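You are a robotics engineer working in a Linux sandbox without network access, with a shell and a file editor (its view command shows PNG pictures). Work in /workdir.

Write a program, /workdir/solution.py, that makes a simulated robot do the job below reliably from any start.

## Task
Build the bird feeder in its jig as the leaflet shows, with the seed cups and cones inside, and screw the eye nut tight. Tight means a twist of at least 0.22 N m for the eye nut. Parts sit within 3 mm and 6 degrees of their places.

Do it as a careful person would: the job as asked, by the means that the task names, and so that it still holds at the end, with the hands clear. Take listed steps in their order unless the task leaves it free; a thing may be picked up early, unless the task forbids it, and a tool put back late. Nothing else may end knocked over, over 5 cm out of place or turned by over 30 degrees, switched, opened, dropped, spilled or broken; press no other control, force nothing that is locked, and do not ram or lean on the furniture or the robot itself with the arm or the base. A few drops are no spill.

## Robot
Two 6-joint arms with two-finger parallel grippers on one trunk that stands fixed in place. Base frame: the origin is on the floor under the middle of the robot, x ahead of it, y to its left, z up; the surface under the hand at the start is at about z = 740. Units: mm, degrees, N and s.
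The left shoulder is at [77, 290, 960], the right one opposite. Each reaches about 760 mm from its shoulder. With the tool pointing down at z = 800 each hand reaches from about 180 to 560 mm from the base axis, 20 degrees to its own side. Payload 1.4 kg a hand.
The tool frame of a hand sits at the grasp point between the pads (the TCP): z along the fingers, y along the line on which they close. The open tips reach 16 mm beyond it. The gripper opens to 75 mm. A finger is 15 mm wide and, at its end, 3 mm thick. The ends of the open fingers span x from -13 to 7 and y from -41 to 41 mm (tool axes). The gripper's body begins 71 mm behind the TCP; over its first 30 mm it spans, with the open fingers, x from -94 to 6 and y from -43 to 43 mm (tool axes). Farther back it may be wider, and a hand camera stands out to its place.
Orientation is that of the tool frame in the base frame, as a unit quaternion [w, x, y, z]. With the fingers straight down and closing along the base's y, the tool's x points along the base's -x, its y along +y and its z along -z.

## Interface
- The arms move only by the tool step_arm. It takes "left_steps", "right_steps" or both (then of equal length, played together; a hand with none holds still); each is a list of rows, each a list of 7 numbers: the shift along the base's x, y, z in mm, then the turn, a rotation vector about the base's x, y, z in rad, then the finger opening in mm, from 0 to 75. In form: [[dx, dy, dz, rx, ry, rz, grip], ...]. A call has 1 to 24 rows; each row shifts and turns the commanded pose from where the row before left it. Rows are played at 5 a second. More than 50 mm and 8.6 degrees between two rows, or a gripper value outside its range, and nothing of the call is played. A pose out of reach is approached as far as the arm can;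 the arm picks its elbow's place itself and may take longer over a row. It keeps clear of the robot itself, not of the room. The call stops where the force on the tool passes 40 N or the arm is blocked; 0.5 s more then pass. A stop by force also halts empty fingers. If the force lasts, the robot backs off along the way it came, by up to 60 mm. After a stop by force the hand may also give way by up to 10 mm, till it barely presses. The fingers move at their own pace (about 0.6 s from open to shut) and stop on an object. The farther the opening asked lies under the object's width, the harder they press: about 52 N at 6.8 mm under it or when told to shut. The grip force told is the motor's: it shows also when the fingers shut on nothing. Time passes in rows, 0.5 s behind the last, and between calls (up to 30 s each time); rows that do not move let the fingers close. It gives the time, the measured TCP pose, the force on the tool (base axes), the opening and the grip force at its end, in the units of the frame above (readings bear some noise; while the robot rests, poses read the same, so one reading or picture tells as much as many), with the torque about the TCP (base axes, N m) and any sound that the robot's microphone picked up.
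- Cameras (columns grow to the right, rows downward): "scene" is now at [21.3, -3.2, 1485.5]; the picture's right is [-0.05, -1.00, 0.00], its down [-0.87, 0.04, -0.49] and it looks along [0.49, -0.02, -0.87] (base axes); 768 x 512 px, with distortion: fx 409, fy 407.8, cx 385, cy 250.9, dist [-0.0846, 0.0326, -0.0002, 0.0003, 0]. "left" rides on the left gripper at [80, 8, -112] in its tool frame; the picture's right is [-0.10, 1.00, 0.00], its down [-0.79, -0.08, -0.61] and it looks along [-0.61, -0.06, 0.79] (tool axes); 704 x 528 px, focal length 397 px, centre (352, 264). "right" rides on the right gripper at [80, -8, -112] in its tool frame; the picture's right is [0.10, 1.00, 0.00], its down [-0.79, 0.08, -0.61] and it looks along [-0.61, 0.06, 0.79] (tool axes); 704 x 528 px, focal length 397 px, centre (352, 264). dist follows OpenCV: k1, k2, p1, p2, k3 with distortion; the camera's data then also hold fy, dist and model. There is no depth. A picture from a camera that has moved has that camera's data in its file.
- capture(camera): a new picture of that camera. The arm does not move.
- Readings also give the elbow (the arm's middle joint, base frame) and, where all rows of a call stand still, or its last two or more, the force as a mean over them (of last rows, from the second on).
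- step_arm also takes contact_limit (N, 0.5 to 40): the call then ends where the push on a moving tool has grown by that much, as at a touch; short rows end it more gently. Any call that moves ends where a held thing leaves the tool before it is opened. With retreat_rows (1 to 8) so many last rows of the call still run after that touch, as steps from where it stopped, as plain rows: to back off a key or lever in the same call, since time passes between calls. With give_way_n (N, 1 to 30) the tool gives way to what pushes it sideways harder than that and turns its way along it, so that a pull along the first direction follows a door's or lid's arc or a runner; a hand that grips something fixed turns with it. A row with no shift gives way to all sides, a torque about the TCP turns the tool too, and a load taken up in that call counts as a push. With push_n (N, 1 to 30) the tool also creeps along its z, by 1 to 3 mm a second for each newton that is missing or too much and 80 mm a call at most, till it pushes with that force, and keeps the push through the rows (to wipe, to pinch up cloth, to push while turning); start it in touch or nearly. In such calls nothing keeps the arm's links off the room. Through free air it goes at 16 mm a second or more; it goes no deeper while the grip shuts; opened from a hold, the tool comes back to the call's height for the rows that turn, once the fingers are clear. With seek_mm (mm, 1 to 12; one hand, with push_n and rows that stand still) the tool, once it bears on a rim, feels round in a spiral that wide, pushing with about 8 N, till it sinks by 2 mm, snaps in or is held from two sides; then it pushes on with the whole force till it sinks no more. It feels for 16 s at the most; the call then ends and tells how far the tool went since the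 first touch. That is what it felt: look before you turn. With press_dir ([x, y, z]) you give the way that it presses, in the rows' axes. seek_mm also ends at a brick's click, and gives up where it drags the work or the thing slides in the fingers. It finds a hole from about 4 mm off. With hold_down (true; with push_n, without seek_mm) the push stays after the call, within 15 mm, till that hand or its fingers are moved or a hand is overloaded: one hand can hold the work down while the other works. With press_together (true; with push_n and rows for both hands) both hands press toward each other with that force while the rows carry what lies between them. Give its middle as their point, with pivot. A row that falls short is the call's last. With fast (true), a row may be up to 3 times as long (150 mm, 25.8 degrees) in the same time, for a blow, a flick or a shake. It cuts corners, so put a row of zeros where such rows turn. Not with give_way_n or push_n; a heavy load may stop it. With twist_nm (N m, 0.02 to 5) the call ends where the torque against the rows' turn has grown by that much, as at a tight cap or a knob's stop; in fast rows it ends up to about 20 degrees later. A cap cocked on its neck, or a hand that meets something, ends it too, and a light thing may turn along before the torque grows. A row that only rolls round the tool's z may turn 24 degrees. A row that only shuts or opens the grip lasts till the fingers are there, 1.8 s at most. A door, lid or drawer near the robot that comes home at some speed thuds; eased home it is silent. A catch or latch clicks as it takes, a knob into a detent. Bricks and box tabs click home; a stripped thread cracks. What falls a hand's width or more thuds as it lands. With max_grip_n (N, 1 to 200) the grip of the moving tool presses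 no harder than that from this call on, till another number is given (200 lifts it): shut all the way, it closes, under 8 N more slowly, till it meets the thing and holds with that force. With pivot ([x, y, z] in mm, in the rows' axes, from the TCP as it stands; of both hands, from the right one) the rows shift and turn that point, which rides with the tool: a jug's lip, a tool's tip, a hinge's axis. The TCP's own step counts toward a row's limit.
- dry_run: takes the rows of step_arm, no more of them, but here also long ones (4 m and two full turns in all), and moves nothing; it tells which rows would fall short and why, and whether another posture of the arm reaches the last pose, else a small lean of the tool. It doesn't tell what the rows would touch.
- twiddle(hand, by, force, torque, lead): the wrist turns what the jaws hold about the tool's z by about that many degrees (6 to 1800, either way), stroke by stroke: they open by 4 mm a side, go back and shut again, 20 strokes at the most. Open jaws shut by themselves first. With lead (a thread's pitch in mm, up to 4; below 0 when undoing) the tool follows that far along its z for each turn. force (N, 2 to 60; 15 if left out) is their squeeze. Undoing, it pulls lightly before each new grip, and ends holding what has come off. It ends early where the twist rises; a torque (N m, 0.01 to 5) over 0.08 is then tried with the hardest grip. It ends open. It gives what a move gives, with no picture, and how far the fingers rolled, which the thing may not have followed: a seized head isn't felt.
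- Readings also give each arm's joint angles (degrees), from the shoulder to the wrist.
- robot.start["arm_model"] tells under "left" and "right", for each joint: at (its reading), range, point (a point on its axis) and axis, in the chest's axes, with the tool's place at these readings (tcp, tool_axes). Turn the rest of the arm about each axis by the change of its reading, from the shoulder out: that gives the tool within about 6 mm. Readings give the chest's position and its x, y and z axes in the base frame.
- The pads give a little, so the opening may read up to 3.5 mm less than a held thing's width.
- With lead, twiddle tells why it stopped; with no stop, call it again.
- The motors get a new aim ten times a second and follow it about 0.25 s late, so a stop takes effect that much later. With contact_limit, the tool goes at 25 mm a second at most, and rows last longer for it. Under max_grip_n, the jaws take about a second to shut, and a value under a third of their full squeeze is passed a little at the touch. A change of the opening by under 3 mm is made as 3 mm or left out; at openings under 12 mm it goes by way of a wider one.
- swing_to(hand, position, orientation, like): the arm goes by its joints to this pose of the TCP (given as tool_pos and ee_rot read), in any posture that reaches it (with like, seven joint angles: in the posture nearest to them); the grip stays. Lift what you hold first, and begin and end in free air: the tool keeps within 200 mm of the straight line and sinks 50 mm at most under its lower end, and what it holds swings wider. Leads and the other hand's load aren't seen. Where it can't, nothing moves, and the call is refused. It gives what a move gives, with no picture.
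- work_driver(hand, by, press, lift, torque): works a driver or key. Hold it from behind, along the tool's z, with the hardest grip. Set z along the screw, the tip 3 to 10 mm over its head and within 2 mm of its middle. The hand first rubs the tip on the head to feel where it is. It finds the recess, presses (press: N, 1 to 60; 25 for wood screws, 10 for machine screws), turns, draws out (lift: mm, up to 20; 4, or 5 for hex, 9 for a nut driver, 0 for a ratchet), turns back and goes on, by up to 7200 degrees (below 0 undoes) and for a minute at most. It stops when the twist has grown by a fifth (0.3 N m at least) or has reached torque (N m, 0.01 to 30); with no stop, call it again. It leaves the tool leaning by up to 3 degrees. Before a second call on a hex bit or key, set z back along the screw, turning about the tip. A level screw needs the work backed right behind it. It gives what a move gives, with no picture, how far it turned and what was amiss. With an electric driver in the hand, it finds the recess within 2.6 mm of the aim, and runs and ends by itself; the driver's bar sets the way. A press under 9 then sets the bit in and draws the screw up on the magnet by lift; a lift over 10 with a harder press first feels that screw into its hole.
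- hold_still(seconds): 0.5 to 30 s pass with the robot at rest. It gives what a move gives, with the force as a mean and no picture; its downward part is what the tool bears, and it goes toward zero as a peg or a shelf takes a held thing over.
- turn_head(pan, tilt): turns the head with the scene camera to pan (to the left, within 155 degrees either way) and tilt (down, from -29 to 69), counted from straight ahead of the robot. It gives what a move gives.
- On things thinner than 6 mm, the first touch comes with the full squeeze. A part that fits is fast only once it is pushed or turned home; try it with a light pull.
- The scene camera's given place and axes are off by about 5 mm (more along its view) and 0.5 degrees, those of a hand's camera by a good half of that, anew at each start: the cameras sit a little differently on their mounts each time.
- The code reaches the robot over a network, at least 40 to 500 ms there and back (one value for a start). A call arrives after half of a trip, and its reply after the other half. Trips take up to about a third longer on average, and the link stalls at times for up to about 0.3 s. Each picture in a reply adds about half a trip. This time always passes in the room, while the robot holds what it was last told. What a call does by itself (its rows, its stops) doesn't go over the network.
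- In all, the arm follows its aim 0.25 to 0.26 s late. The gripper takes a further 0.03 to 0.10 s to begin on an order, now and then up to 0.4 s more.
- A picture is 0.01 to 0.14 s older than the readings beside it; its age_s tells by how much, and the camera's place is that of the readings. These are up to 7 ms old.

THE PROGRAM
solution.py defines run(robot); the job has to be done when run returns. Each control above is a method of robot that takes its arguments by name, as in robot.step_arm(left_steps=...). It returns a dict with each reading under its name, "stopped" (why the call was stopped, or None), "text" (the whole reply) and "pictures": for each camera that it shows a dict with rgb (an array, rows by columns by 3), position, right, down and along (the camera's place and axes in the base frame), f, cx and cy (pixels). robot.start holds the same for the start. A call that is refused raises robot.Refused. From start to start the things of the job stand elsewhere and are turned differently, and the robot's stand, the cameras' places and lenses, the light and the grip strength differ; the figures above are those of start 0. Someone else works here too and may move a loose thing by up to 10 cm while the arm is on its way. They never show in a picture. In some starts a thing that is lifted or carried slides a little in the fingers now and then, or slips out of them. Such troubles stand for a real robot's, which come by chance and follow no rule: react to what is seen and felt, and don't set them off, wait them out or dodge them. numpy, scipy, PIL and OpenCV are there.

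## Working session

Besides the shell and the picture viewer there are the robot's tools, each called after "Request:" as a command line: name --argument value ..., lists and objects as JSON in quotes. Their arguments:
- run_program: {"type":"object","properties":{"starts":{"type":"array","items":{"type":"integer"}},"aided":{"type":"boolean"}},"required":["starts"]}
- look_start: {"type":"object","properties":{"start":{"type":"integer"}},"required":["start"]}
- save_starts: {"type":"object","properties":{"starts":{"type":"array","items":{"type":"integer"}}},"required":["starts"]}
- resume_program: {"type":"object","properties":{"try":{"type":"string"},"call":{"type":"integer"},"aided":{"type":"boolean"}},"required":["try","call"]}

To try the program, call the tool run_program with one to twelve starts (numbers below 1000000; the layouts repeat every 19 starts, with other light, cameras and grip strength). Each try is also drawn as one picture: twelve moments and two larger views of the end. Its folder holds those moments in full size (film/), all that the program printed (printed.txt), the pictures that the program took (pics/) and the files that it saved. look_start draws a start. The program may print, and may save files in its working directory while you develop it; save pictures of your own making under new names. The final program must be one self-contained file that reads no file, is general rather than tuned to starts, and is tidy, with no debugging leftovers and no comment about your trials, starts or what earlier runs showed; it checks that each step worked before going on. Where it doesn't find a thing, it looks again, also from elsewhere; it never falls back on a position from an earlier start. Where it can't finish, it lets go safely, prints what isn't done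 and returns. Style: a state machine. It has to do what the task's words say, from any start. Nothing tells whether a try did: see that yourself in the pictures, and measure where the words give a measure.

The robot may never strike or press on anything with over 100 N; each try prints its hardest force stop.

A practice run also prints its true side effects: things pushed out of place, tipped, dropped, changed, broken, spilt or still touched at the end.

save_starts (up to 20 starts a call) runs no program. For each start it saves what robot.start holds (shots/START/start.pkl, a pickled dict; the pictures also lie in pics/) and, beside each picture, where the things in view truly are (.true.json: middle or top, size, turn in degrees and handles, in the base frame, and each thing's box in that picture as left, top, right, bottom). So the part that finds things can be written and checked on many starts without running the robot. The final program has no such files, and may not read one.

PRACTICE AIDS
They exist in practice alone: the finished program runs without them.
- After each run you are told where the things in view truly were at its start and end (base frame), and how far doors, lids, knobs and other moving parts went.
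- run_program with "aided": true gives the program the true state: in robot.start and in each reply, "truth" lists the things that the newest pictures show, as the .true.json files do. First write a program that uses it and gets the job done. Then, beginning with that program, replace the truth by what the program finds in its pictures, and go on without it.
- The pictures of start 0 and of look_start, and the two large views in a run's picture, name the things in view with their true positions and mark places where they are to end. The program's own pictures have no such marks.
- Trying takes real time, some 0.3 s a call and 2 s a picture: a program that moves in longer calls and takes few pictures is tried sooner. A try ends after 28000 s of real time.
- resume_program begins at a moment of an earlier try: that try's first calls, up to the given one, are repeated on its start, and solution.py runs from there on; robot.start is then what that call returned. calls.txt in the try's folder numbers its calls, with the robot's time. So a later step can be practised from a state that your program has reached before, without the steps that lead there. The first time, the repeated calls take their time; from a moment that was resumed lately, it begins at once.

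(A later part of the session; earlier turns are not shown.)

```bash
cd /workdir; wc -l src/*.py; cat src/j_build.py
```

```text
   104 src/a_head.py
   169 src/b_shapes.py
   127 src/c_arm.py
   199 src/d_kit.py
   207 src/e_drive.py
   246 src/f_vision.py
   315 src/g_find.py
   312 src/g_world.py
   398 src/h_plan.py
   534 src/i_hands.py
   350 src/j_build.py
  2961 total


# ---------------------------------------------------------------- the job

def survey_pose(target):
    x = 0.5 * target[0] + 110
    tilt = np.degrees(np.arctan2(target[0] - x + 95, 380)) - 20
    return shift(x, target[1], 980) @ turn(Y, 180 - tilt)


class Builder:
    """The state machine; each state does one thing and returns the next state."""

    MOST_TROUBLES, MOST_ROUNDS, MOST_STROKES, MOST_SECONDS = 8, 30, 60, 3300

    def __init__(self, robot):
        self.robot = robot
        self.drive = Drive(robot)
        self.world = World(robot, self.drive)
        self.hands = Hands(self.drive, self.world)
        self.seat = self.part = self.leg = self.fitting = self.screwing = self.blocked = self.just_seen = None
        self.scans, self.troubles, self.rounds, self.strokes, self.tight = [], 0, 0, 0, False

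    def run(self, state):
        while state:
            try:
                state = state() if self.drive.time < self.MOST_SECONDS else self.finish()
            except (Trouble, self.robot.Refused) as trouble:
                print(f"Trouble: {trouble}.")
                self.troubles += 1
                if self.leg:
                    self.leg.first.arm.handicap += 0.7
                state = self.recover if self.troubles <= self.MOST_TROUBLES else self.finish

    def open_seats(self):
        taken = [part.seat for part in self.world.parts]
        return [seat for step in LEAFLET_STEPS for seat in step if seat not in taken]

    # ---- finding things

    def wake(self):
        self.hands.park_both()
        for pan, tilt in ((0, 60), (0, 52), (15, 60), (-15, 60), (0, 68)):
            if self.world.find_kit(self.world.capture("scene")):
                for arm in self.drive.arms:
                    self.world.calibrate_mount(arm)
                return self.survey
            self.robot.turn_head(pan=pan, tilt=tilt)
        print("The jig was not found.")
        return self.finish

    def table_places(self, step):
        places = apply(self.world.kit, np.array(list(itertools.product(range(-215, 160, step), range(-560, 560, step), [0]))))
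        floor = self.world.floor()
        return np.c_[places[:, :2], floor.heights[floor.cells(places)] + 10]

    def scan_from(self, arm):
        self.world.look([arm])
        self.scans.append(self.world.scan(self.world.views[arm], arm.hand))

    def survey(self):
        """Looks over the whole table."""
        world, hands = self.world, self.hands
        hands.park_both()
        view = world.capture("scene")
        view.cov = spread(8, 1.5)
        world.locate(view, world.bodies())
        self.scans = [world.scan(view, "scene")]
        for arm, x in itertools.product(self.drive.arms, (-110, 100)):
            if hands.try_go(arm, survey_pose(apply(world.kit, np.array([x, -SIDE[arm.hand] * 280, 0])))):
                self.scan_from(arm)
        world.confirm(self.scans)
        return self.search

    def search(self):
        """Looks for the missing parts in the pictures; then also from nearby, where one may be or least has been seen."""
        world, places, visited = self.world, self.table_places(20), np.zeros((0, 3))
        for attempt in range(10):
            guess = world.take_stock(self.scans, self.table_places(5), 1 + 8 * (attempt % 2), max(2 - 0.15 * attempt, 1.5))
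            if not world.missing:
                break
            neighbours = np.linalg.norm(places[:, None, :2] - places[:, :2], axis=2) < 70
            unseen = neighbours @ np.exp(-2 * sum(scan.sharpness(places) for scan in self.scans))
            targets = ([apply(guess.pose, guess.shape.centre)] if guess else []) + list(places[np.argsort(-unseen)])
            target = next(each for each in targets if np.linalg.norm(visited - each, axis=1).min(initial=np.inf) > 60)
            visited = np.vstack([visited, target])
            for arm in self.drive.arms[::1 if target[1] > 0 else -1]:
                if self.hands.watch(arm, target + SPHERE[:40] * (30, 30, 4), Z, distances=(230, 300, 380)):
                    self.scan_from(arm)
                    break
        self.scans = []
        return self.choose

    # ---- planning

    def grasps(self, kind):
        """The grasps of a kind; after troubles their costs are blurred, so that another one gets its turn."""
        poses, widths, costs = kind.grasps
        return [poses, widths, costs + 1.5 * self.troubles * RNG.random(len(costs))]

    def source(self, part, room):
        """Where a part is taken; after troubles the fingers may graze what it lies on."""
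        corners = apply(part.pose, part.shape.corners)
        pose = moved(part.pose, np.clip(room.ground(corners) - corners[:, 2].min(), 0, 3) * Z)
        spot = Spot(room.lifting(part.shape, pose), part.kind, self.grasps(part.kind), [pose], part.way, max(part.travel, 6))
        spot.need -= 0.5 * min(self.troubles, 3)
        return spot

    def target(self, room, grasps):
        seat, kit = self.seat, self.world.kit
        nose = shift(*seat.nose)
        poses = [kit @ seat.pose @ nose @ turn(X, -roll) @ turn(Z, spin) @ inverse(nose) for roll in seat.rolls for spin in seat.spins]
        costs = np.repeat(0.25 * np.abs(seat.rolls), len(seat.spins))
        return Spot(room, seat.kind, grasps, poses, kit[:3, :3] @ seat.way, seat.travel, (4, 2), seat.stops, costs)

    def free_places(self, part, rests=None):
        """Where the part can be laid without being in the way of the perches or of the part that it has blocked."""
        kit = self.world.kit
        kept = [Body(PERCH.shape, kit @ moved(seat.pose, -40 * seat.way)) for seat in self.open_seats() if seat.kind is PERCH]
        places = self.world.floor([part], kept).free_places(part.kind, rests or part.kind.rests, kit)
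        return [(cost + self.rounds * RNG.random(), pose) for cost, pose in places
                if not self.blocked or self.nearness(self.blocked, Body(part.shape, pose)) > 20]

    def nearness(self, leg, body):
        return min(hold.nearness(self.seat.kind.shape, body) for hold in (leg.first, leg.last))

    def candidates(self):
        """The loose parts that suit the seat, the nearest to the jig first.

        That one is the only choice if it lies on the jig, or is a slat, which the growing roof would shut in.
        """
        offsets = {part: abs((inverse(self.world.kit) @ part.pose)[:2, 3]).max()
                   for part in self.world.loose() if part.kind is self.seat.kind}
        parts = sorted(offsets, key=offsets.get)
        return parts[:1] if parts and (offsets[parts[0]] < 110 or parts[0].kind is SLAT and self.troubles < 3) else parts

    def detour(self, part, source, room, target):
        """A first leg for a part that no hand can bring straight to its seat: to the other hand, or to the mat."""
        arms = self.drive.arms
        finders = (lambda: best_relay(arms, source, room, self.free_places(part), target),
                   lambda: best_handover(arms, source, room, target))
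        return next(filter(None, (finder() for finder in finders[::-1 if part.kind.long else 1])), None)

    def choose(self):
        """Picks the next seat of the leaflet, and the part and hold that suit it best."""
        world, arms, seats = self.world, self.drive.arms, self.open_seats()
        if not seats:
            return self.reach_nut
        if seats[0] is not self.seat:
            self.seat, self.troubles, self.rounds = seats[0], 0, 0
            arms[0].handicap = arms[1].handicap = 0.0
        self.count_round()
        self.blocked, self.leg, world.margin = None, None, 3.0 / (1 + self.troubles)
        parts = self.candidates()
        if not parts:
            raise Trouble(f"no {self.seat.kind.name} is in sight")
        target = self.target(world.room(None, parts if len(parts) == 1 else ()), self.grasps(self.seat.kind))
        for part in parts:
            leg = best_transfer(arms, self.source(part, world.room(None, [part])), target, self.leg.cost - 5 if self.leg else 22)
            if leg:
                self.part, self.leg = part, leg
        return self.take if self.leg and self.leg.cost < 9 else self.make_way

    def make_way(self):
        """Plans as if no other part lay about; if one is then in the way, it is put aside first."""
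        world, arms, direct = self.world, self.drive.arms, self.leg
        rooms = [world.room(None, [part, *world.strays()]) for part in self.candidates()]
        options = [(part, self.source(part, room), room) for part, room in zip(self.candidates(), rooms)]
        target = self.target(rooms[0], self.grasps(self.seat.kind))
        finders = (lambda part, source, room: best_transfer(arms, source, target, direct.cost - 4 if direct else 22),
                   lambda part, source, room: self.detour(part, source, room, target),
                   lambda part, source, room: best_relay(arms, source, room, self.free_places(part)))
        plans = ((finder(*option), option[0]) for finder in finders[:1 if direct else 3] for option in options)
        leg, part = next((plan for plan in plans if plan[0]), (direct, self.part))
        if not leg:
            for part, _, _ in options:
                if self.troubles % 2 and part in world.strays() and not self.at_seat(part):
                    world.lose(part)
            raise Trouble(f"no way was found to take the {self.seat.kind.name}")
        blockers = [other for other in world.strays() if other is not part and self.nearness(leg, other) < world.margin + 1]
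        if leg is direct or not blockers:
            self.leg, self.part = leg, part
            return self.take
        self.blocked = leg
        for blocker in blockers:
            room = world.room(None, [blocker])
            aside = best_relay(arms, self.source(blocker, room), room, self.free_places(blocker))
            if aside:
                self.leg, self.part = aside, blocker
                return self.take
        self.blocked = None
        if not direct:
            raise Trouble(f"the {blockers[0].kind.name} is in the way and can't be moved")
        return self.take

    def at_seat(self, part):
        middles = [apply(pose, part.shape.centre) for pose in (part.pose, self.world.kit @ self.seat.pose)]
        return np.linalg.norm(middles[0] - middles[1]) < 12

    def count_round(self):
        self.rounds += 1
        if self.rounds > self.MOST_ROUNDS:
            self.troubles = self.MOST_TROUBLES
            raise Trouble(f"the {self.seat.kind.name} gets no nearer to its seat")

    def carry(self):
        """Decides where the part in hand goes next, as it is truly held."""
        self.count_round()
        part, arms = self.part, self.drive.arms
        room = self.world.room(None, [part])
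        held, self.leg = InHand(part, arms), None
        if not self.blocked and self.troubles % 3 != 2:
            self.leg = best_transfer(arms, held, self.target(room, held.grasps), 40)
            if self.leg:
                return self.fit
            self.leg = self.detour(part, held, room, self.target(room, self.grasps(part.kind)))
        self.leg = self.leg or self.way_down(part)
        return self.hand_over if self.leg.taker else self.set_down

    def way_down(self, part):
        """A leg that ends with a held part on the mat; if it can't be laid in a way that it rests in, then as it hangs."""
        arms, room = self.drive.arms, self.world.room(None, [part])
        for rests in (part.kind.rests, [frame(axes=part.pose[:3, :3])]):
            leg = best_relay(arms, InHand(part, arms), room, self.free_places(part, rests))
            if leg:
                return leg
        raise Trouble(f"the {part.kind.name} can't be put anywhere as it is held")

    # ---- doing

    def take(self):
        hold, noted = self.leg.first, self.part.pose
        if self.part in self.world.strays() and self.part is not self.just_seen:
            self.hands.inspect(self.part, hold.arm)
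            self.just_seen = self.part
            if max(gap(noted, self.part.pose)) > 6:
                return self.choose
        if not self.hands.grasp(self.part, hold):
            self.drive.set_grip(hold.arm, AJAR)
            return self.choose
        self.hands.lift(self.part, hold)
        return self.carry

    def hand_over(self):
        self.hands.hand_over(self.part, self.leg.second, self.leg.taker)
        return self.carry

    def set_down(self):
        self.hands.set_down(self.part, self.leg.second)
        self.troubles += self.troubles % 3 == 2
        return self.choose

    def fit(self):
        part, hold = self.part, self.leg.second
        eyes = self.hands.bring(part, hold, self.world.kit[:3, :3] @ self.seat.way)
        self.hands.see(eyes, part)
        self.world.sort_out(part)
        if max(gap(hold.grasp, inverse(part.in_hand))) > 4 or not self.hands.has_room(part, hold):
            return self.carry
        self.fitting = Fitting(self.hands, part, self.seat, hold, eyes)
        self.fitting.run()
        part.travel, part.way = self.seat.travel, self.fitting.way
        self.hands.let_go(part, hold)
        return self.check

    def check(self):
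        if not self.fitting.seated():
            raise Trouble(f"the {self.part.kind.name} is not quite in its seat")
        self.drive.set_grip(self.fitting.arm, AJAR)
        print(f"Put in: {self.part.kind.name}.")
        return self.choose

    def reach_nut(self):
        nut = next(part for part in self.world.parts if part.kind is NUT)
        self.screwing = Screwing(self.hands, nut)
        self.screwing.plan_run_down()
        return self.run_down

    def count_stroke(self):
        self.strokes += 1
        if self.strokes > self.MOST_STROKES:
            self.troubles = self.MOST_TROUBLES
            raise Trouble("the eye nut does not get tight")

    def run_down(self):
        self.count_stroke()
        return self.run_down if self.screwing.run_down() else self.tighten

    def tighten(self):
        self.count_stroke()
        twists = self.screwing.tighten()
        if twists[-1] >= Screwing.TIGHT:
            return self.check_nut
        if len(twists) < 20 or np.mean(twists[-6:]) > Screwing.SLACK:
            return self.tighten
        self.screwing.plan_run_down()
        return self.run_down

    def check_nut(self):
        if self.screwing.height() > NUT_HOME + 4:
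            raise Trouble("the eye nut binds before it is down")
        self.tight = True
        print("The eye nut is tight.")
        return self.finish

    # ---- ending

    def back_out(self, arm):
        """Gets a hand into free air; it keeps the part that it holds."""
        part = self.hands.held(arm)
        if part and arm.width < EMPTY:
            self.world.lose(part)
        elif not part and arm.grip == 0:
            self.drive.set_grip(arm, arm.width + 14)
        self.hands.leave(arm)
        if not self.hands.held(arm):
            self.drive.set_grip(arm, AJAR)

    def recover(self):
        """Goes on from what the hands still hold, or else from a new look at the table."""
        for arm in self.drive.arms:
            self.back_out(arm)
        return self.carry if self.part and self.part.holder else self.survey if self.world.kit is not None else self.wake

    def lay_aside(self, arm):
        part = self.hands.held(arm)
        if part:
            self.hands.set_down(part, self.way_down(part).second)

    def lower(self, arm):
        """Lowers a part that could not be laid aside till it touches, and opens the hand."""
        part = self.hands.held(arm)
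        if part:
            self.hands.exits[arm] = [arm.pose]
            with contextlib.suppress(Trouble):
                self.drive.line(arm, moved(arm.pose, (TABLE_HEIGHT - arm.pose[2, 3]) * Z), contact_limit=10)
            self.world.lose(part)
            self.back_out(arm)

    def finish(self):
        """Leaves the hands empty and clear of the feeder, and tells what is not done."""
        self.blocked = None
        for action, arm in itertools.product((self.back_out, self.lay_aside, self.lower, self.hands.park, self.hands.park), self.drive.arms):
            try:
                action(arm)
            except (Trouble, self.robot.Refused) as trouble:
                print(f"Trouble: {trouble}.")
        left = [f"put in the {seat.kind.name}" for seat in self.open_seats()] + ["tighten the eye nut"] * (not self.tight)
        print("Not done: " + "; ".join(left) + "." if left else "The bird feeder is built.")
        return None
```

```bash
cd /workdir; cat src/i_hands.py
```

```text
# ---------------------------------------------------------------- the hands' moves

def axes_along(way):
    first = unit(np.cross(Y, way))
    return np.array([first, np.cross(way, first), way]).T


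class Hands:
    """Moves that keep clear of what the world holds."""

    def __init__(self, drive, world):
        self.drive, self.world = drive, world
        self.exits = {arm: [] for arm in drive.arms}

    def held(self, arm):
        return next((part for part in self.world.parts if part.holder is arm), None)

    def load(self, arm):
        part = self.held(arm)
        return part and (part.shape, part.in_hand)

    def try_go(self, arm, pose, need=2):
        room, load = self.world.room(arm), self.load(arm)
        postures = room.clearance(arm, pose, arm.width, load) >= need and route(room, arm, arm.joints(pose), arm.width, load)
        if postures:
            self.drive.sweep(arm, postures)
        return bool(postures)

    def park(self, arm):
        return any(abs(arm.q - q).max() < 4 or self.try_go(arm, arm.pose_at(q)) for q in PARKED)

    def park_both(self):
        return [self.park(arm) for arm in self.drive.arms * 2]

    def go(self, arm, pose, *coming):
        """Brings the tool to the pose; the other arm makes room for that and for the poses that are to come."""
        other = self.drive.other(arm)
        crowded = Room([], (), arm_skin(other, other.pose, other.width))
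        if min(crowded.clearance(arm, goal, 75, self.load(arm)) for goal in (pose, *coming)) < FREE or not self.try_go(arm, pose):
            if not (self.park(other) and self.try_go(arm, pose) or self.park_both() and self.try_go(arm, pose)):
                raise Trouble("no way was found for the arm")

    def watch(self, arm, points, side, ignore=(), coming=(), anew=False, **span):
        """Puts the hand where its camera sees most of the points, best along the side; returns whether it is there.

        It keeps clear of the poses that the other hand is coming to. Anew, it looks from elsewhere than now.
        """
        target = points.mean(0)
        poses = np.vstack([viewpoints(arm, target, **span), arm.pose[None]])
        cameras, q = poses @ arm.mount, arm.joints(poses)
        sight = target - cameras[:, :3, 3]
        bound = (1.5 * (1 - abs(unit(sight) @ side)) ** 2 + np.linalg.norm(sight, axis=1) / 200 + np.exp(-slack(q) / 8)
                 + np.linalg.norm(q - arm.q, axis=1) / 300 + RNG.random(len(q)) * 0.1)
        bound[-1] -= 0.4
        bound[anew & (np.linalg.norm(sight - sight[-1], axis=1) < 120)] = np.inf
        bound[(poses[:, 2, :3] @ HAND_HULL.T).min(1) + poses[:, 2, 3] < OVER_STRAYS] = np.inf
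        room = self.world.room(arm, coming=coming)
        hiders = [body for body in self.world.bodies()[:-2] if body not in ignore]
        other = self.drive.other(arm)
        hiders.append(Body(gripper(round(other.width)), coming[-1] if coming else other.pose))
        costs = np.full(len(poses), np.inf)
        for k in np.argsort(bound):
            if bound[k] >= costs.min() or np.isfinite(costs).sum() > 60:
                break
            if room.clearance(arm, poses[k], arm.width) >= FREE:
                seen = in_picture(cameras[k], points, hiders + [Body(gripper(round(arm.width), False), poses[k])])
                costs[k] = bound[k] - 2 * np.log(seen.mean() + 1e-3)
        return any(k == len(poses) - 1 or self.try_go(arm, poses[k]) for k in np.argsort(costs)[:3] if costs[k] < 9)

    def see(self, arms, part, hoped=()):
        if part.holder and part.holder.width < EMPTY:
            raise Trouble(f"the {part.kind.name} has slipped out")
        if not self.world.look(arms, part, hoped):
            raise Trouble(f"the {part.kind.name} is not seen where it should be")

    def leave(self, arm):
        """Goes back out of a tight place the way that was noted for it."""
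        while self.exits[arm]:
            self.drive.line(arm, *self.exits[arm], pace=7)
            self.exits[arm] = []

    def see_where(self, eyes, part, again=False):
        """Looks at a part that is to be grasped; one that lies may be hidden, and the eye nut may be rolled round its axis."""
        if part.holder:
            return self.see(eyes, part)
        self.world.expect_resting(part)
        part.cov = part.cov / (1 + 2 * again)
        rolls = (-50, -25, 25, 50) if part.kind is NUT and not again else ()
        if not self.world.look(eyes, part, [part.pose @ turn(Z, roll) for roll in rolls]) and self.world.shows(eyes[0], part):
            raise Trouble(f"the {part.kind.name} is not seen where it should lie")

    def inspect(self, part, arm):
        """Looks at a part that lies about from a safe height, since it may have been moved, and sees which way up it is."""
        for eye in (arm, self.drive.other(arm)):
            if self.watch(eye, apply(part.pose, part.shape.skin[::5]), part.pose[:3, 2] if part.kind is CUP else Z, [part]):
                self.see_where([eye], part)
                if self.world.sort_out(part):
                    return

    def reach(self, part, hold):
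        """Brings the open fingers round the part; returns the grasp on it, or None if it lies too far off for this hold."""
        drive, arm, giver = self.drive, hold.arm, part.holder
        grasp = hold.grasp if giver else inverse(part.pose) @ hold.pose
        back, eyes, share = twist_between(hold.pose, hold.empty_out), [arm, giver] if giver else [arm], 1.0
        if not giver:
            self.go(arm, hold.empty_out, hold.pose)
        elif not self.try_go(arm, hold.empty_out, -3):
            raise Trouble("no way was found for the second hand")
        drive.set_grip(arm, hold.opening)
        self.exits[arm] = [hold.empty_out]
        while share > 0.3 and not self.world.shows(arm, part):
            share *= 0.7
            self.world.look([arm])
            drive.line(arm, nudged(hold.pose, back * share), contact_limit=15)
        self.see_where(eyes, part)
        goal = part.pose @ grasp
        mm, degrees = gap(goal, hold.pose)
        if mm > 3 or degrees > 3:
            room = self.world.room(None, [part])
            if mm > 15 or degrees > 15 or min(room.clearance(arm, nudged(goal, back * k / 4), hold.opening) for k in range(5)) < 0:
                self.leave(arm)
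                return None
        self.exits[arm] = [nudged(goal, back)]
        drive.line(arm, nudged(goal, back * share), nudged(goal, back * 6 / np.linalg.norm(back[:3])), contact_limit=15)
        self.see_where(eyes, part, again=True)
        for rows in (4, 2, 2, 2):
            drive.settle(arm, part.pose @ grasp, rows)
            if np.linalg.norm((inverse(arm.pose) @ part.pose @ grasp)[:3, 3] / (2.2, 2.5, 1.3)) < 1:
                break
        return grasp

    def grasp(self, part, hold):
        """Takes hold of a part; returns False if it lies too far off for this hold."""
        arm, grasp = hold.arm, self.reach(part, hold)
        if grasp is None:
            return False
        offset = twist_between(np.eye(4), inverse(arm.pose) @ part.pose @ grasp)
        self.drive.set_grip(arm, 0, max_grip_n=part.kind.squeeze)
        note("shut", offset * [1, 1, 1, 57, 57, 57], arm.width, hold.width, arm.force)
        if not max(hold.width - 5, EMPTY) < arm.width < hold.width + 3:
            self.drive.set_grip(arm, hold.opening)
            raise Trouble(f"the fingers missed the {part.kind.name}")
        part.grip(arm, nudged(np.eye(4), offset * (1, 0, 1, 0, 1, 0)) @ inverse(grasp))
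        self.exits[arm] = []
        return True

    def lift(self, part, hold):
        arm = part.holder
        self.exits[arm] = [nudged(arm.pose, twist_between(hold.pose, hold.corner)), hold.outside(arm.pose, True)]
        part.travel, part.way = 0.0, -Z
        self.leave(arm)
        self.see([arm], part)

    def let_go(self, part, hold):
        """Opens the fingers round a part that rests or is held by the other hand, and draws the hand back."""
        arm = hold.arm
        self.drive.relax(arm)
        self.world.refresh()
        if part.holder is arm:
            part.holder = None
        self.exits[arm] = [hold.outside(arm.pose, False)]
        self.drive.set_grip(arm, hold.opening)
        self.leave(arm)

    def hand_over(self, part, giver, taker):
        self.go(giver.arm, giver.pose)
        if self.grasp(part, taker):
            self.let_go(part, giver)
            self.see([taker.arm, giver.arm], part)
        idle = self.drive.other(part.holder)
        self.drive.set_grip(idle, AJAR)
        self.park(idle)

    def bring(self, part, hold, way):
        """Carries a held part to just before its place; returns the arms whose cameras see it there."""
        arm, other = hold.arm, self.drive.other(hold.arm)
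        self.go(arm, hold.loaded_out, hold.pose)
        before = hold.corner @ part.in_hand
        side = unit(np.cross(way, (arm.pose @ arm.mount)[:3, 3] - before[:3, 3]))
        watched = self.watch(other, apply(before, part.shape.skin[::5]), side, [part], hold.passes())
        return [arm, other] if watched else [arm]

    def has_room(self, part, hold):
        """Whether the hand, as the part is now known to sit in it, can bring it to the hold's place."""
        room, arm = self.world.room(None, [part]), hold.arm
        return room.clearance(arm, hold.part @ inverse(part.in_hand), arm.width) > -1.8

    def set_down(self, part, hold):
        arm = hold.arm
        self.go(arm, hold.loaded_out, hold.pose)
        self.exits[arm] = [arm.pose]
        for height in (12, 4):
            self.world.look([arm], part)
            self.drive.line(arm, moved(hold.part, height * Z) @ inverse(part.in_hand), contact_limit=15)
        self.drive.glide(arm, moved(hold.part, -2 * Z) @ inverse(part.in_hand), 5)
        self.let_go(part, hold)
        part.pose = moved(hold.part, -hold.stop * Z)
        self.see_where([arm], part)
        self.drive.set_grip(arm, AJAR)


class Fitting:
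    """Leads a part into its seat, and measures how far it is from home."""

    def __init__(self, hands, part, seat, hold, eyes):
        self.hands, self.drive, self.world = hands, hands.drive, hands.world
        self.part, self.seat, self.hold, self.eyes, self.arm = part, seat, hold, eyes, hold.arm
        self.way = self.world.kit[:3, :3] @ seat.way
        self.home = moved(hold.part, self.way * hold.stop)
        self.nose = apply(self.world.kit @ seat.pose, np.array(seat.nose, float))
        self.feet = self.nose + np.outer(SIGNS, (self.world.kit @ seat.pose)[:3, 0]) * seat.reach

    def tool(self, short, offset=np.zeros(6)):
        """The tool's pose with the part that far short of home, and off by a twist about its nose."""
        pose = nudged(self.home, lever(self.home[:3, 3] - self.nose) @ offset)
        return moved(pose, -self.way * short) @ inverse(self.part.in_hand)

    def errors(self):
        """For the two feet, how far they are from home: across the way twice, and along it."""
        self.world.refresh()
        return (apply(self.part.pose @ inverse(self.home), self.feet) - self.feet) @ axes_along(self.way)

    def short(self):
        return -self.errors()[:, 2].min()

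    def aside(self, mm):
        """The twist that moves the feet across the way in two directions, and against each other, by so many mm."""
        return np.r_[axes_along(self.way)[:, :2] @ mm[:2], self.way * mm[2] / max(self.seat.reach, 60)]

    def push(self, force):
        """The strain with which the hand pushes the part along its way."""
        return self.arm.strain(self.nose - self.way * self.short(), self.way * force)

    def rub(self, gate, radius):
        """Sets the part on the rim, and rubs it round in a spiral so that it may drop in."""
        rows = np.arange(44)
        angles = RNG.uniform(0, 2 * np.pi, 2) + RNG.choice(SIGNS) * np.outer(rows, (0.62, 0.4))
        sizes = radius * np.interp(rows, (0, 6, 36, 43), (0, 0.3, 1, 0.2))
        offsets = sizes[:, None] * np.c_[np.cos(angles[:, 0]), np.sin(angles[:, 0]), 0.5 * np.sin(angles[:, 1])]
        shorts = gate + np.interp(rows, (0, 8, 43), (2, -1.5, -2.5))
        self.drive.rub(self.arm, [self.tool(short, self.aside(offset)) for short, offset in zip(shorts, offsets)],
                       np.outer((rows / 8).clip(0, 1), self.push(2)))

    def past(self, mark):
        """Whether the part is seen to be less than that far short of home."""
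        self.hands.see(self.eyes, self.part)
        self.tell("seen ")
        return self.short() < mark

    def enter(self, gate):
        """Gets the part past a gate; where it meets the rim instead, it is lifted and tried again.

        Where the fingers may come to rest on a neighbour just past the gate, less and less depth will do.
        """
        depth, hindered = max(gate - 4.5, self.hold.stop - 1), self.hold.stop > max(gate - 5, 0)
        for attempt in range(12):
            if attempt:
                self.drive.settle(self.arm, self.tool(gate + 3), 3)
            self.hands.see(self.eyes, self.part)
            if not self.hands.has_room(self.part, self.hold) or attempt and np.linalg.norm(self.arm.force) > 15:
                raise Trouble(f"the hand has no room to put in the {self.part.kind.name}")
            self.drive.settle(self.arm, self.tool(gate + 2.5), int(abs(self.short() - gate - 2.5) / 3) + 2)
            self.tell("hover")
            if attempt % 3:
                self.rub(gate, min(2 + 0.4 * attempt, 4.5))
                self.tell("rub  ")
            self.drive.glide(self.arm, self.tool(depth), 3 if attempt % 3 else 8, self.push(1.5))
            self.tell("down ")
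            if self.short() < gate - 1 and self.past(gate - max(2.2 - 0.5 * attempt * hindered, 1)):
                return
        raise Trouble(f"the {self.part.kind.name} did not go in")

    def advance(self, goal, beyond=0.0):
        """Leads the part on till it is that far short of home; the less it moves, the more it is pushed and jiggled."""
        force = 0.0
        while force < 15 and self.short() > goal + 1.2:
            short = self.short()
            step = min(short - goal + beyond, 3 if force else 14)
            self.drive.glide(self.arm, self.tool(short - step, self.aside(RNG.normal(0, force / 12, 3))), int(step / 2) + 2, self.push(force))
            self.tell("push %.0f" % force)
            if short - self.short() < 0.5 * min(step, short - goal):
                force += 3 + force / 4
        if force:
            self.drive.glide(self.arm, self.tool(self.short()))

    def regrip(self):
        """Takes a part that is partly in farther back, so that the hand can push it the rest of the way."""
        arm, part = self.arm, self.part
        self.drive.relax(arm)
        self.drive.set_grip(arm, self.hold.opening)
        goal = moved(arm.pose, -self.way * (self.hold.stop + 1))
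        for _ in range(3):
            self.drive.settle(arm, goal, 4)
            if gap(arm.pose, goal)[0] < 1.5:
                break
        self.drive.set_grip(arm, 0)
        part.grip(arm, inverse(arm.pose) @ part.pose)
        self.hands.see(self.eyes, part)

    def run(self):
        """Puts the part in; whatever happens, the way back leads straight out of the seat."""
        arm, outside = self.arm, self.seat.travel + 5 + 0.03 * self.seat.reach
        self.hands.exits[arm] = [arm.pose]
        self.drive.line(arm, self.tool(outside), contact_limit=15)
        try:
            self.lead_in()
        finally:
            self.hands.exits[arm][:0] = [self.tool(short) for short in np.linspace(min(self.short() + 4, outside), outside, 2)]

    def lead_in(self):
        arm, seat, stop = self.arm, self.seat, self.hold.stop
        for gate in seat.gates:
            if gate < seat.travel:
                self.advance(gate + 4)
                if self.short() > gate + 9:
                    raise Trouble(f"the {self.part.kind.name} sticks on its way in")
            if gate > stop and self.short() > gate - 2.2:
                self.enter(gate)
        if stop and abs(self.way[2]) < 0.5:
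            self.advance(stop)
            if not self.past(seat.travel - 10):
                raise Trouble(f"the {self.part.kind.name} sticks on its way in")
            self.regrip()
            stop = 0
        self.advance(stop, 0.0 if stop else 1.5)
        if not stop:
            self.drive.glide(arm, self.tool(-0.5), 2, self.push(4))
            self.tell("home ")

    def misfit(self, doubted):
        """Looks how far a part that has been let go is from its seat, as a share of what is allowed.

        A slat's roll shows poorly, so in doubt one that fits the pictures as well at home counts as being there.
        """
        part = self.part
        part.cov = spread(1.5, 3 if part.kind is SLAT else 1.5)
        self.hands.see(self.eyes, part, [self.nearest_home()])
        self.home = self.nearest_home()
        part.pose = blend(self.home, spread(3, 4), part.pose, part.cov)
        self.tell("END  ")
        if doubted and part.kind is SLAT and self.world.support_at(part, self.home) > max(self.world.support - 0.05, 0.6):
            part.pose = self.home
            note("home is borne out")
        middles = [apply(pose, part.shape.centre) for pose in (part.pose, self.home)]
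        return max(self.short() / 2.4, np.linalg.norm(middles[0] - middles[1]) / 3.2, gap(part.pose, self.home)[1] / 5.5)

    def nearest_home(self):
        part = self.part
        home = min((self.world.kit @ self.seat.pose @ twin for twin in part.kind.twins), key=lambda pose: gap(pose, part.pose)[1])
        return unspun(home, part.pose) if part.kind.round or part.kind is NUT else home

    def press(self):
        """Pushes a part that has been let go home with the tips of the shut fingers; returns whether they could get there."""
        arm, drive, room = self.arm, self.drive, self.world.room(self.arm, [self.part])
        skin, tool = apply(self.home, self.part.shape.skin), self.home @ inverse(self.part.in_hand)
        backs = [moved(tool, -self.way * distance) for distance in np.arange(0, 80, 0.5)]
        touch = next((pose for pose in backs if gripper(0).distance(apply(inverse(pose), skin)).min() > 0), backs[-1])
        over, outside = moved(touch, -self.way * (self.short() + 8)), arm.pose
        if (min(room.clearance(arm, pose, 0) for pose in (touch, over)) < 0
                or not passable(self.world.room(arm), arm, arm.q, arm.joints(over), 0, None, 3)):
            return False
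        drive.set_grip(arm, 0)
        self.hands.exits[arm] = [over, outside]
        drive.sweep(arm, [arm.joints(over)], 12)
        self.world.look([arm])
        drive.settle(arm, over)
        drive.glide(arm, moved(touch, self.way), 8, arm.strain(apply(touch, 16 * Z), 6 * self.way))
        note("pressed", twist_between(touch, arm.pose)[:3] @ axes_along(self.way), arm.force)
        self.hands.leave(arm)
        drive.set_grip(arm, self.hold.opening)
        self.part.pose = nudged(self.part.pose, twist_between(self.part.pose, self.home) / 2)
        return True

    def look_anew(self):
        """Moves the hands so that their cameras see the part from elsewhere."""
        points = apply(self.home, self.part.shape.skin[::5])
        moved_eyes = [arm for arm, side in ((self.arm, self.home[:3, 0]), (self.drive.other(self.arm), Z))
                      if self.hands.watch(arm, points, side, [self.part], anew=True)]
        self.eyes = moved_eyes or self.eyes

    def seated(self):
        """Whether the part that has been let go is in its seat; it is then noted there.

        If it is not well in, it is pressed where that can be done, or else looked at from elsewhere.
        """
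        part, pressable = self.part, self.part.kind in PRESSABLE
        for attempt, enough in enumerate((0.55, 0.8, 1, 1, 1)):
            misfit = self.misfit(attempt > 0)
            if misfit < enough or attempt == 4:
                break
            pressable = pressable and attempt < 2 and misfit < 5 and self.short() > 0 and self.press()
            if not pressable and misfit < 1:
                break
            if not pressable:
                self.look_anew()
        if misfit < 1:
            part.seat, part.pose, part.traced = self.seat, self.home, part.kind is not CONE
        return misfit < 1


class Screwing:
    """Turns the eye nut down the rod in strokes: the leaning hand swings round the rod, lets go and swings back.

    SLACK and TIGHT are twists as they are read at the wrist; they allow for the joints' friction.
    """

    OPENING, LIGHT_GRIP, SLACK, TIGHT = 50, 15, 0.17, 0.5
    AZIMUTHS = np.arange(-140, 141, 10)

    def __init__(self, hands, nut):
        self.hands, self.drive, self.world, self.nut = hands, hands.drive, hands.world, nut
        self.arm = self.lean = self.first = self.last = self.azimuth = None
        self.strokes = 0

    def height(self):
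        return (inverse(self.world.kit) @ self.nut.pose)[2, 3]

    def spin(self):
        return np.degrees(np.arctan2(*(inverse(self.world.kit) @ self.nut.pose)[1::-1, 0]))

    def tool(self, lean, azimuth, height):
        return self.world.kit @ shift(z=height + EYE) @ turn(Z, azimuth) @ turn(Y, 180 - lean) @ shift(1, 0, -7.5)

    def swings(self, azimuths, counts):
        """The swings over so many steps of the azimuths, each as its cost, the arm, its lean, and where it begins and ends."""
        room = self.world.room(None, [self.nut])
        for arm, lean in itertools.product(self.drive.arms, range(20, 70, 5)):
            tools = np.array([[self.tool(lean, azimuth, height) for azimuth in azimuths] for height in (self.height(), NUT_HOME)])
            costs = stretch(slack(arm.joints(tools)).min(0) - 4) + (lean / 45) ** 2
            costs += [cramp(room.clearance(arm, tool, self.OPENING) - 5) if cost < 9 else 0 for tool, cost in zip(tools[1], costs)]
            costs += 1.5 * ((arm, lean) != (self.arm, self.lean))
            yield from ((costs[k:k + count + 1].max() + 15 / count, arm, lean, azimuths[k + count], azimuths[k])
                        for count in counts for k in range(len(azimuths) - count))

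    def take_up(self, swings):
        """Brings the hand of the cheapest swing to the nut, unless it is there already."""
        cost, arm, lean, self.first, self.last = min(swings, key=lambda swing: swing[0])
        note("swing", cost, arm.hand, lean, self.first, self.last)
        if cost > 18:
            raise Trouble("no hand can turn the eye nut")
        if (arm, lean) != (self.arm, self.lean):
            if self.arm:
                self.hands.leave(self.arm)
            self.arm, self.lean, self.azimuth = arm, lean, (self.first + self.last) / 2
            self.approach()

    def plan_run_down(self):
        self.take_up(self.swings(self.AZIMUTHS, (9, 18)))

    def plan_tightening(self):
        """Picks a swing that begins with the pads flat on the eye; across it they slip, so that serves only for a short way."""
        spin, choices = self.spin(), []
        for cost, *swing in self.swings(self.AZIMUTHS + (spin + 5) % 10 - 5, (2, 3, 4, 6, 9)):
            angle, length = round(swing[2] - spin) % 180, round(swing[2] - swing[3])
            if angle == 0 or angle == 90 and length == 30:
                choices.append((cost + 6 * (angle == 90), *swing))
        self.take_up(choices)

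    def see(self):
        """Looks at the nut; returns by how many degrees it is off from where the hand has turned it."""
        expected, self.nut.cov = self.spin(), spread(0.7, (1.5, 1.5, 7))
        self.hands.see([self.arm], self.nut, [self.nut.pose @ turn(Z, angle) for angle in range(30, 180, 30)])
        note("nut", (inverse(self.world.kit) @ self.nut.pose)[:3, 3], self.spin(), expected)
        self.nut.pose = self.world.kit @ shift(z=self.height()) @ turn(Z, self.spin())
        return abs((self.spin() - expected + 90) % 180 - 90)

    def move(self, azimuths, sink=0.0, **options):
        """Takes the hand through the azimuths, one a row."""
        tools = np.array([self.tool(self.lean, azimuth, self.height() - sink) for azimuth in azimuths])
        try:
            self.drive.follow(self.arm, self.arm.joints(tools), **options)
        finally:
            self.azimuth = azimuths[-1] + np.degrees(twist_between(tools[-1], self.arm.pose)[5])
            self.hands.exits[self.arm] = [self.arm.pose @ shift(z=-35)]

    def swing(self, end, pace, **options):
        """Swings the hand to an azimuth, by pace degrees a row."""
        self.move(self.azimuth + eased(int(abs(end - self.azimuth) / pace) + 3) * (end - self.azimuth), **options)

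    def approach(self):
        arm, goal = self.arm, self.tool(self.lean, self.azimuth, self.height())
        self.hands.park(self.drive.other(arm))
        out = self.world.room(arm).way_out(arm, goal, (-goal[:3, 2], -goal[:3, 2] * (1, 1, 0.3)), self.OPENING, None, 0)
        self.drive.set_grip(arm, self.OPENING)
        self.hands.go(arm, goal @ shift(z=-35) if out is None else out)
        self.see()
        self.hands.exits[arm] = [arm.pose]
        self.drive.line(arm, self.tool(self.lean, self.azimuth, self.height()), contact_limit=15)

    def take_hold(self, squeeze):
        """Swings back till the pads meet the eye squarely, flat or across, and shuts them."""
        start = self.first + 8 - (self.first + 8 - self.spin()) % 90
        self.swing(start, 8)
        if self.strokes % 4 == 0 or squeeze > self.LIGHT_GRIP:
            self.drive.settle(self.arm, self.tool(self.lean, start, self.height()))
        self.drive.set_grip(self.arm, 0, max_grip_n=squeeze)
        self.strokes += 1
        note("shut", self.arm.width, self.arm.force, self.arm.moment * 100)
        if self.arm.width < EMPTY:
            raise Trouble("the fingers missed the eye nut")
        return start

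    def let_go(self, start):
        """Opens the fingers after a stroke that began at this azimuth; returns how far the nut has stayed behind."""
        note("turned", self.azimuth - start, self.arm.width, self.arm.force, self.arm.moment * 100)
        self.nut.pose = self.nut.pose @ turn(Z, self.azimuth - start) @ shift(z=THREAD_PITCH * (self.azimuth - start) / 360)
        self.drive.relax(self.arm)
        self.drive.set_grip(self.arm, self.OPENING)
        return self.see()

    def run_down(self):
        """One stroke with a grip too light to harm the thread; returns whether the nut still runs freely."""
        start = self.take_hold(self.LIGHT_GRIP)
        try:
            self.swing(self.last, 6, sink=0.6, twist_nm=0.2)
            free = self.arm.moment[2] < 0.22
        except Trouble:
            free = False
        return self.let_go(start) < 12 and free

    def tighten(self):
        """One stroke with the hardest grip, in steps too small to strip the thread; returns the twists read on the way."""
        self.plan_tightening()
        start = aim = self.take_hold(200)
        twists, width = [0.0], self.arm.width
        while twists[-1] < self.TIGHT and aim > self.last - 2 and abs(self.arm.width - width) < 2:
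            aim -= 0.7 + (self.TIGHT - max(twists[-1], 0.1)) / STIFFNESS[3:].max()
            self.move([aim] * 2)
            twists.append(self.arm.moment[2])
            note("tighten", aim, self.azimuth, self.arm.width, self.arm.force, self.arm.moment * 100)
        self.let_go(start)
        return twists
```

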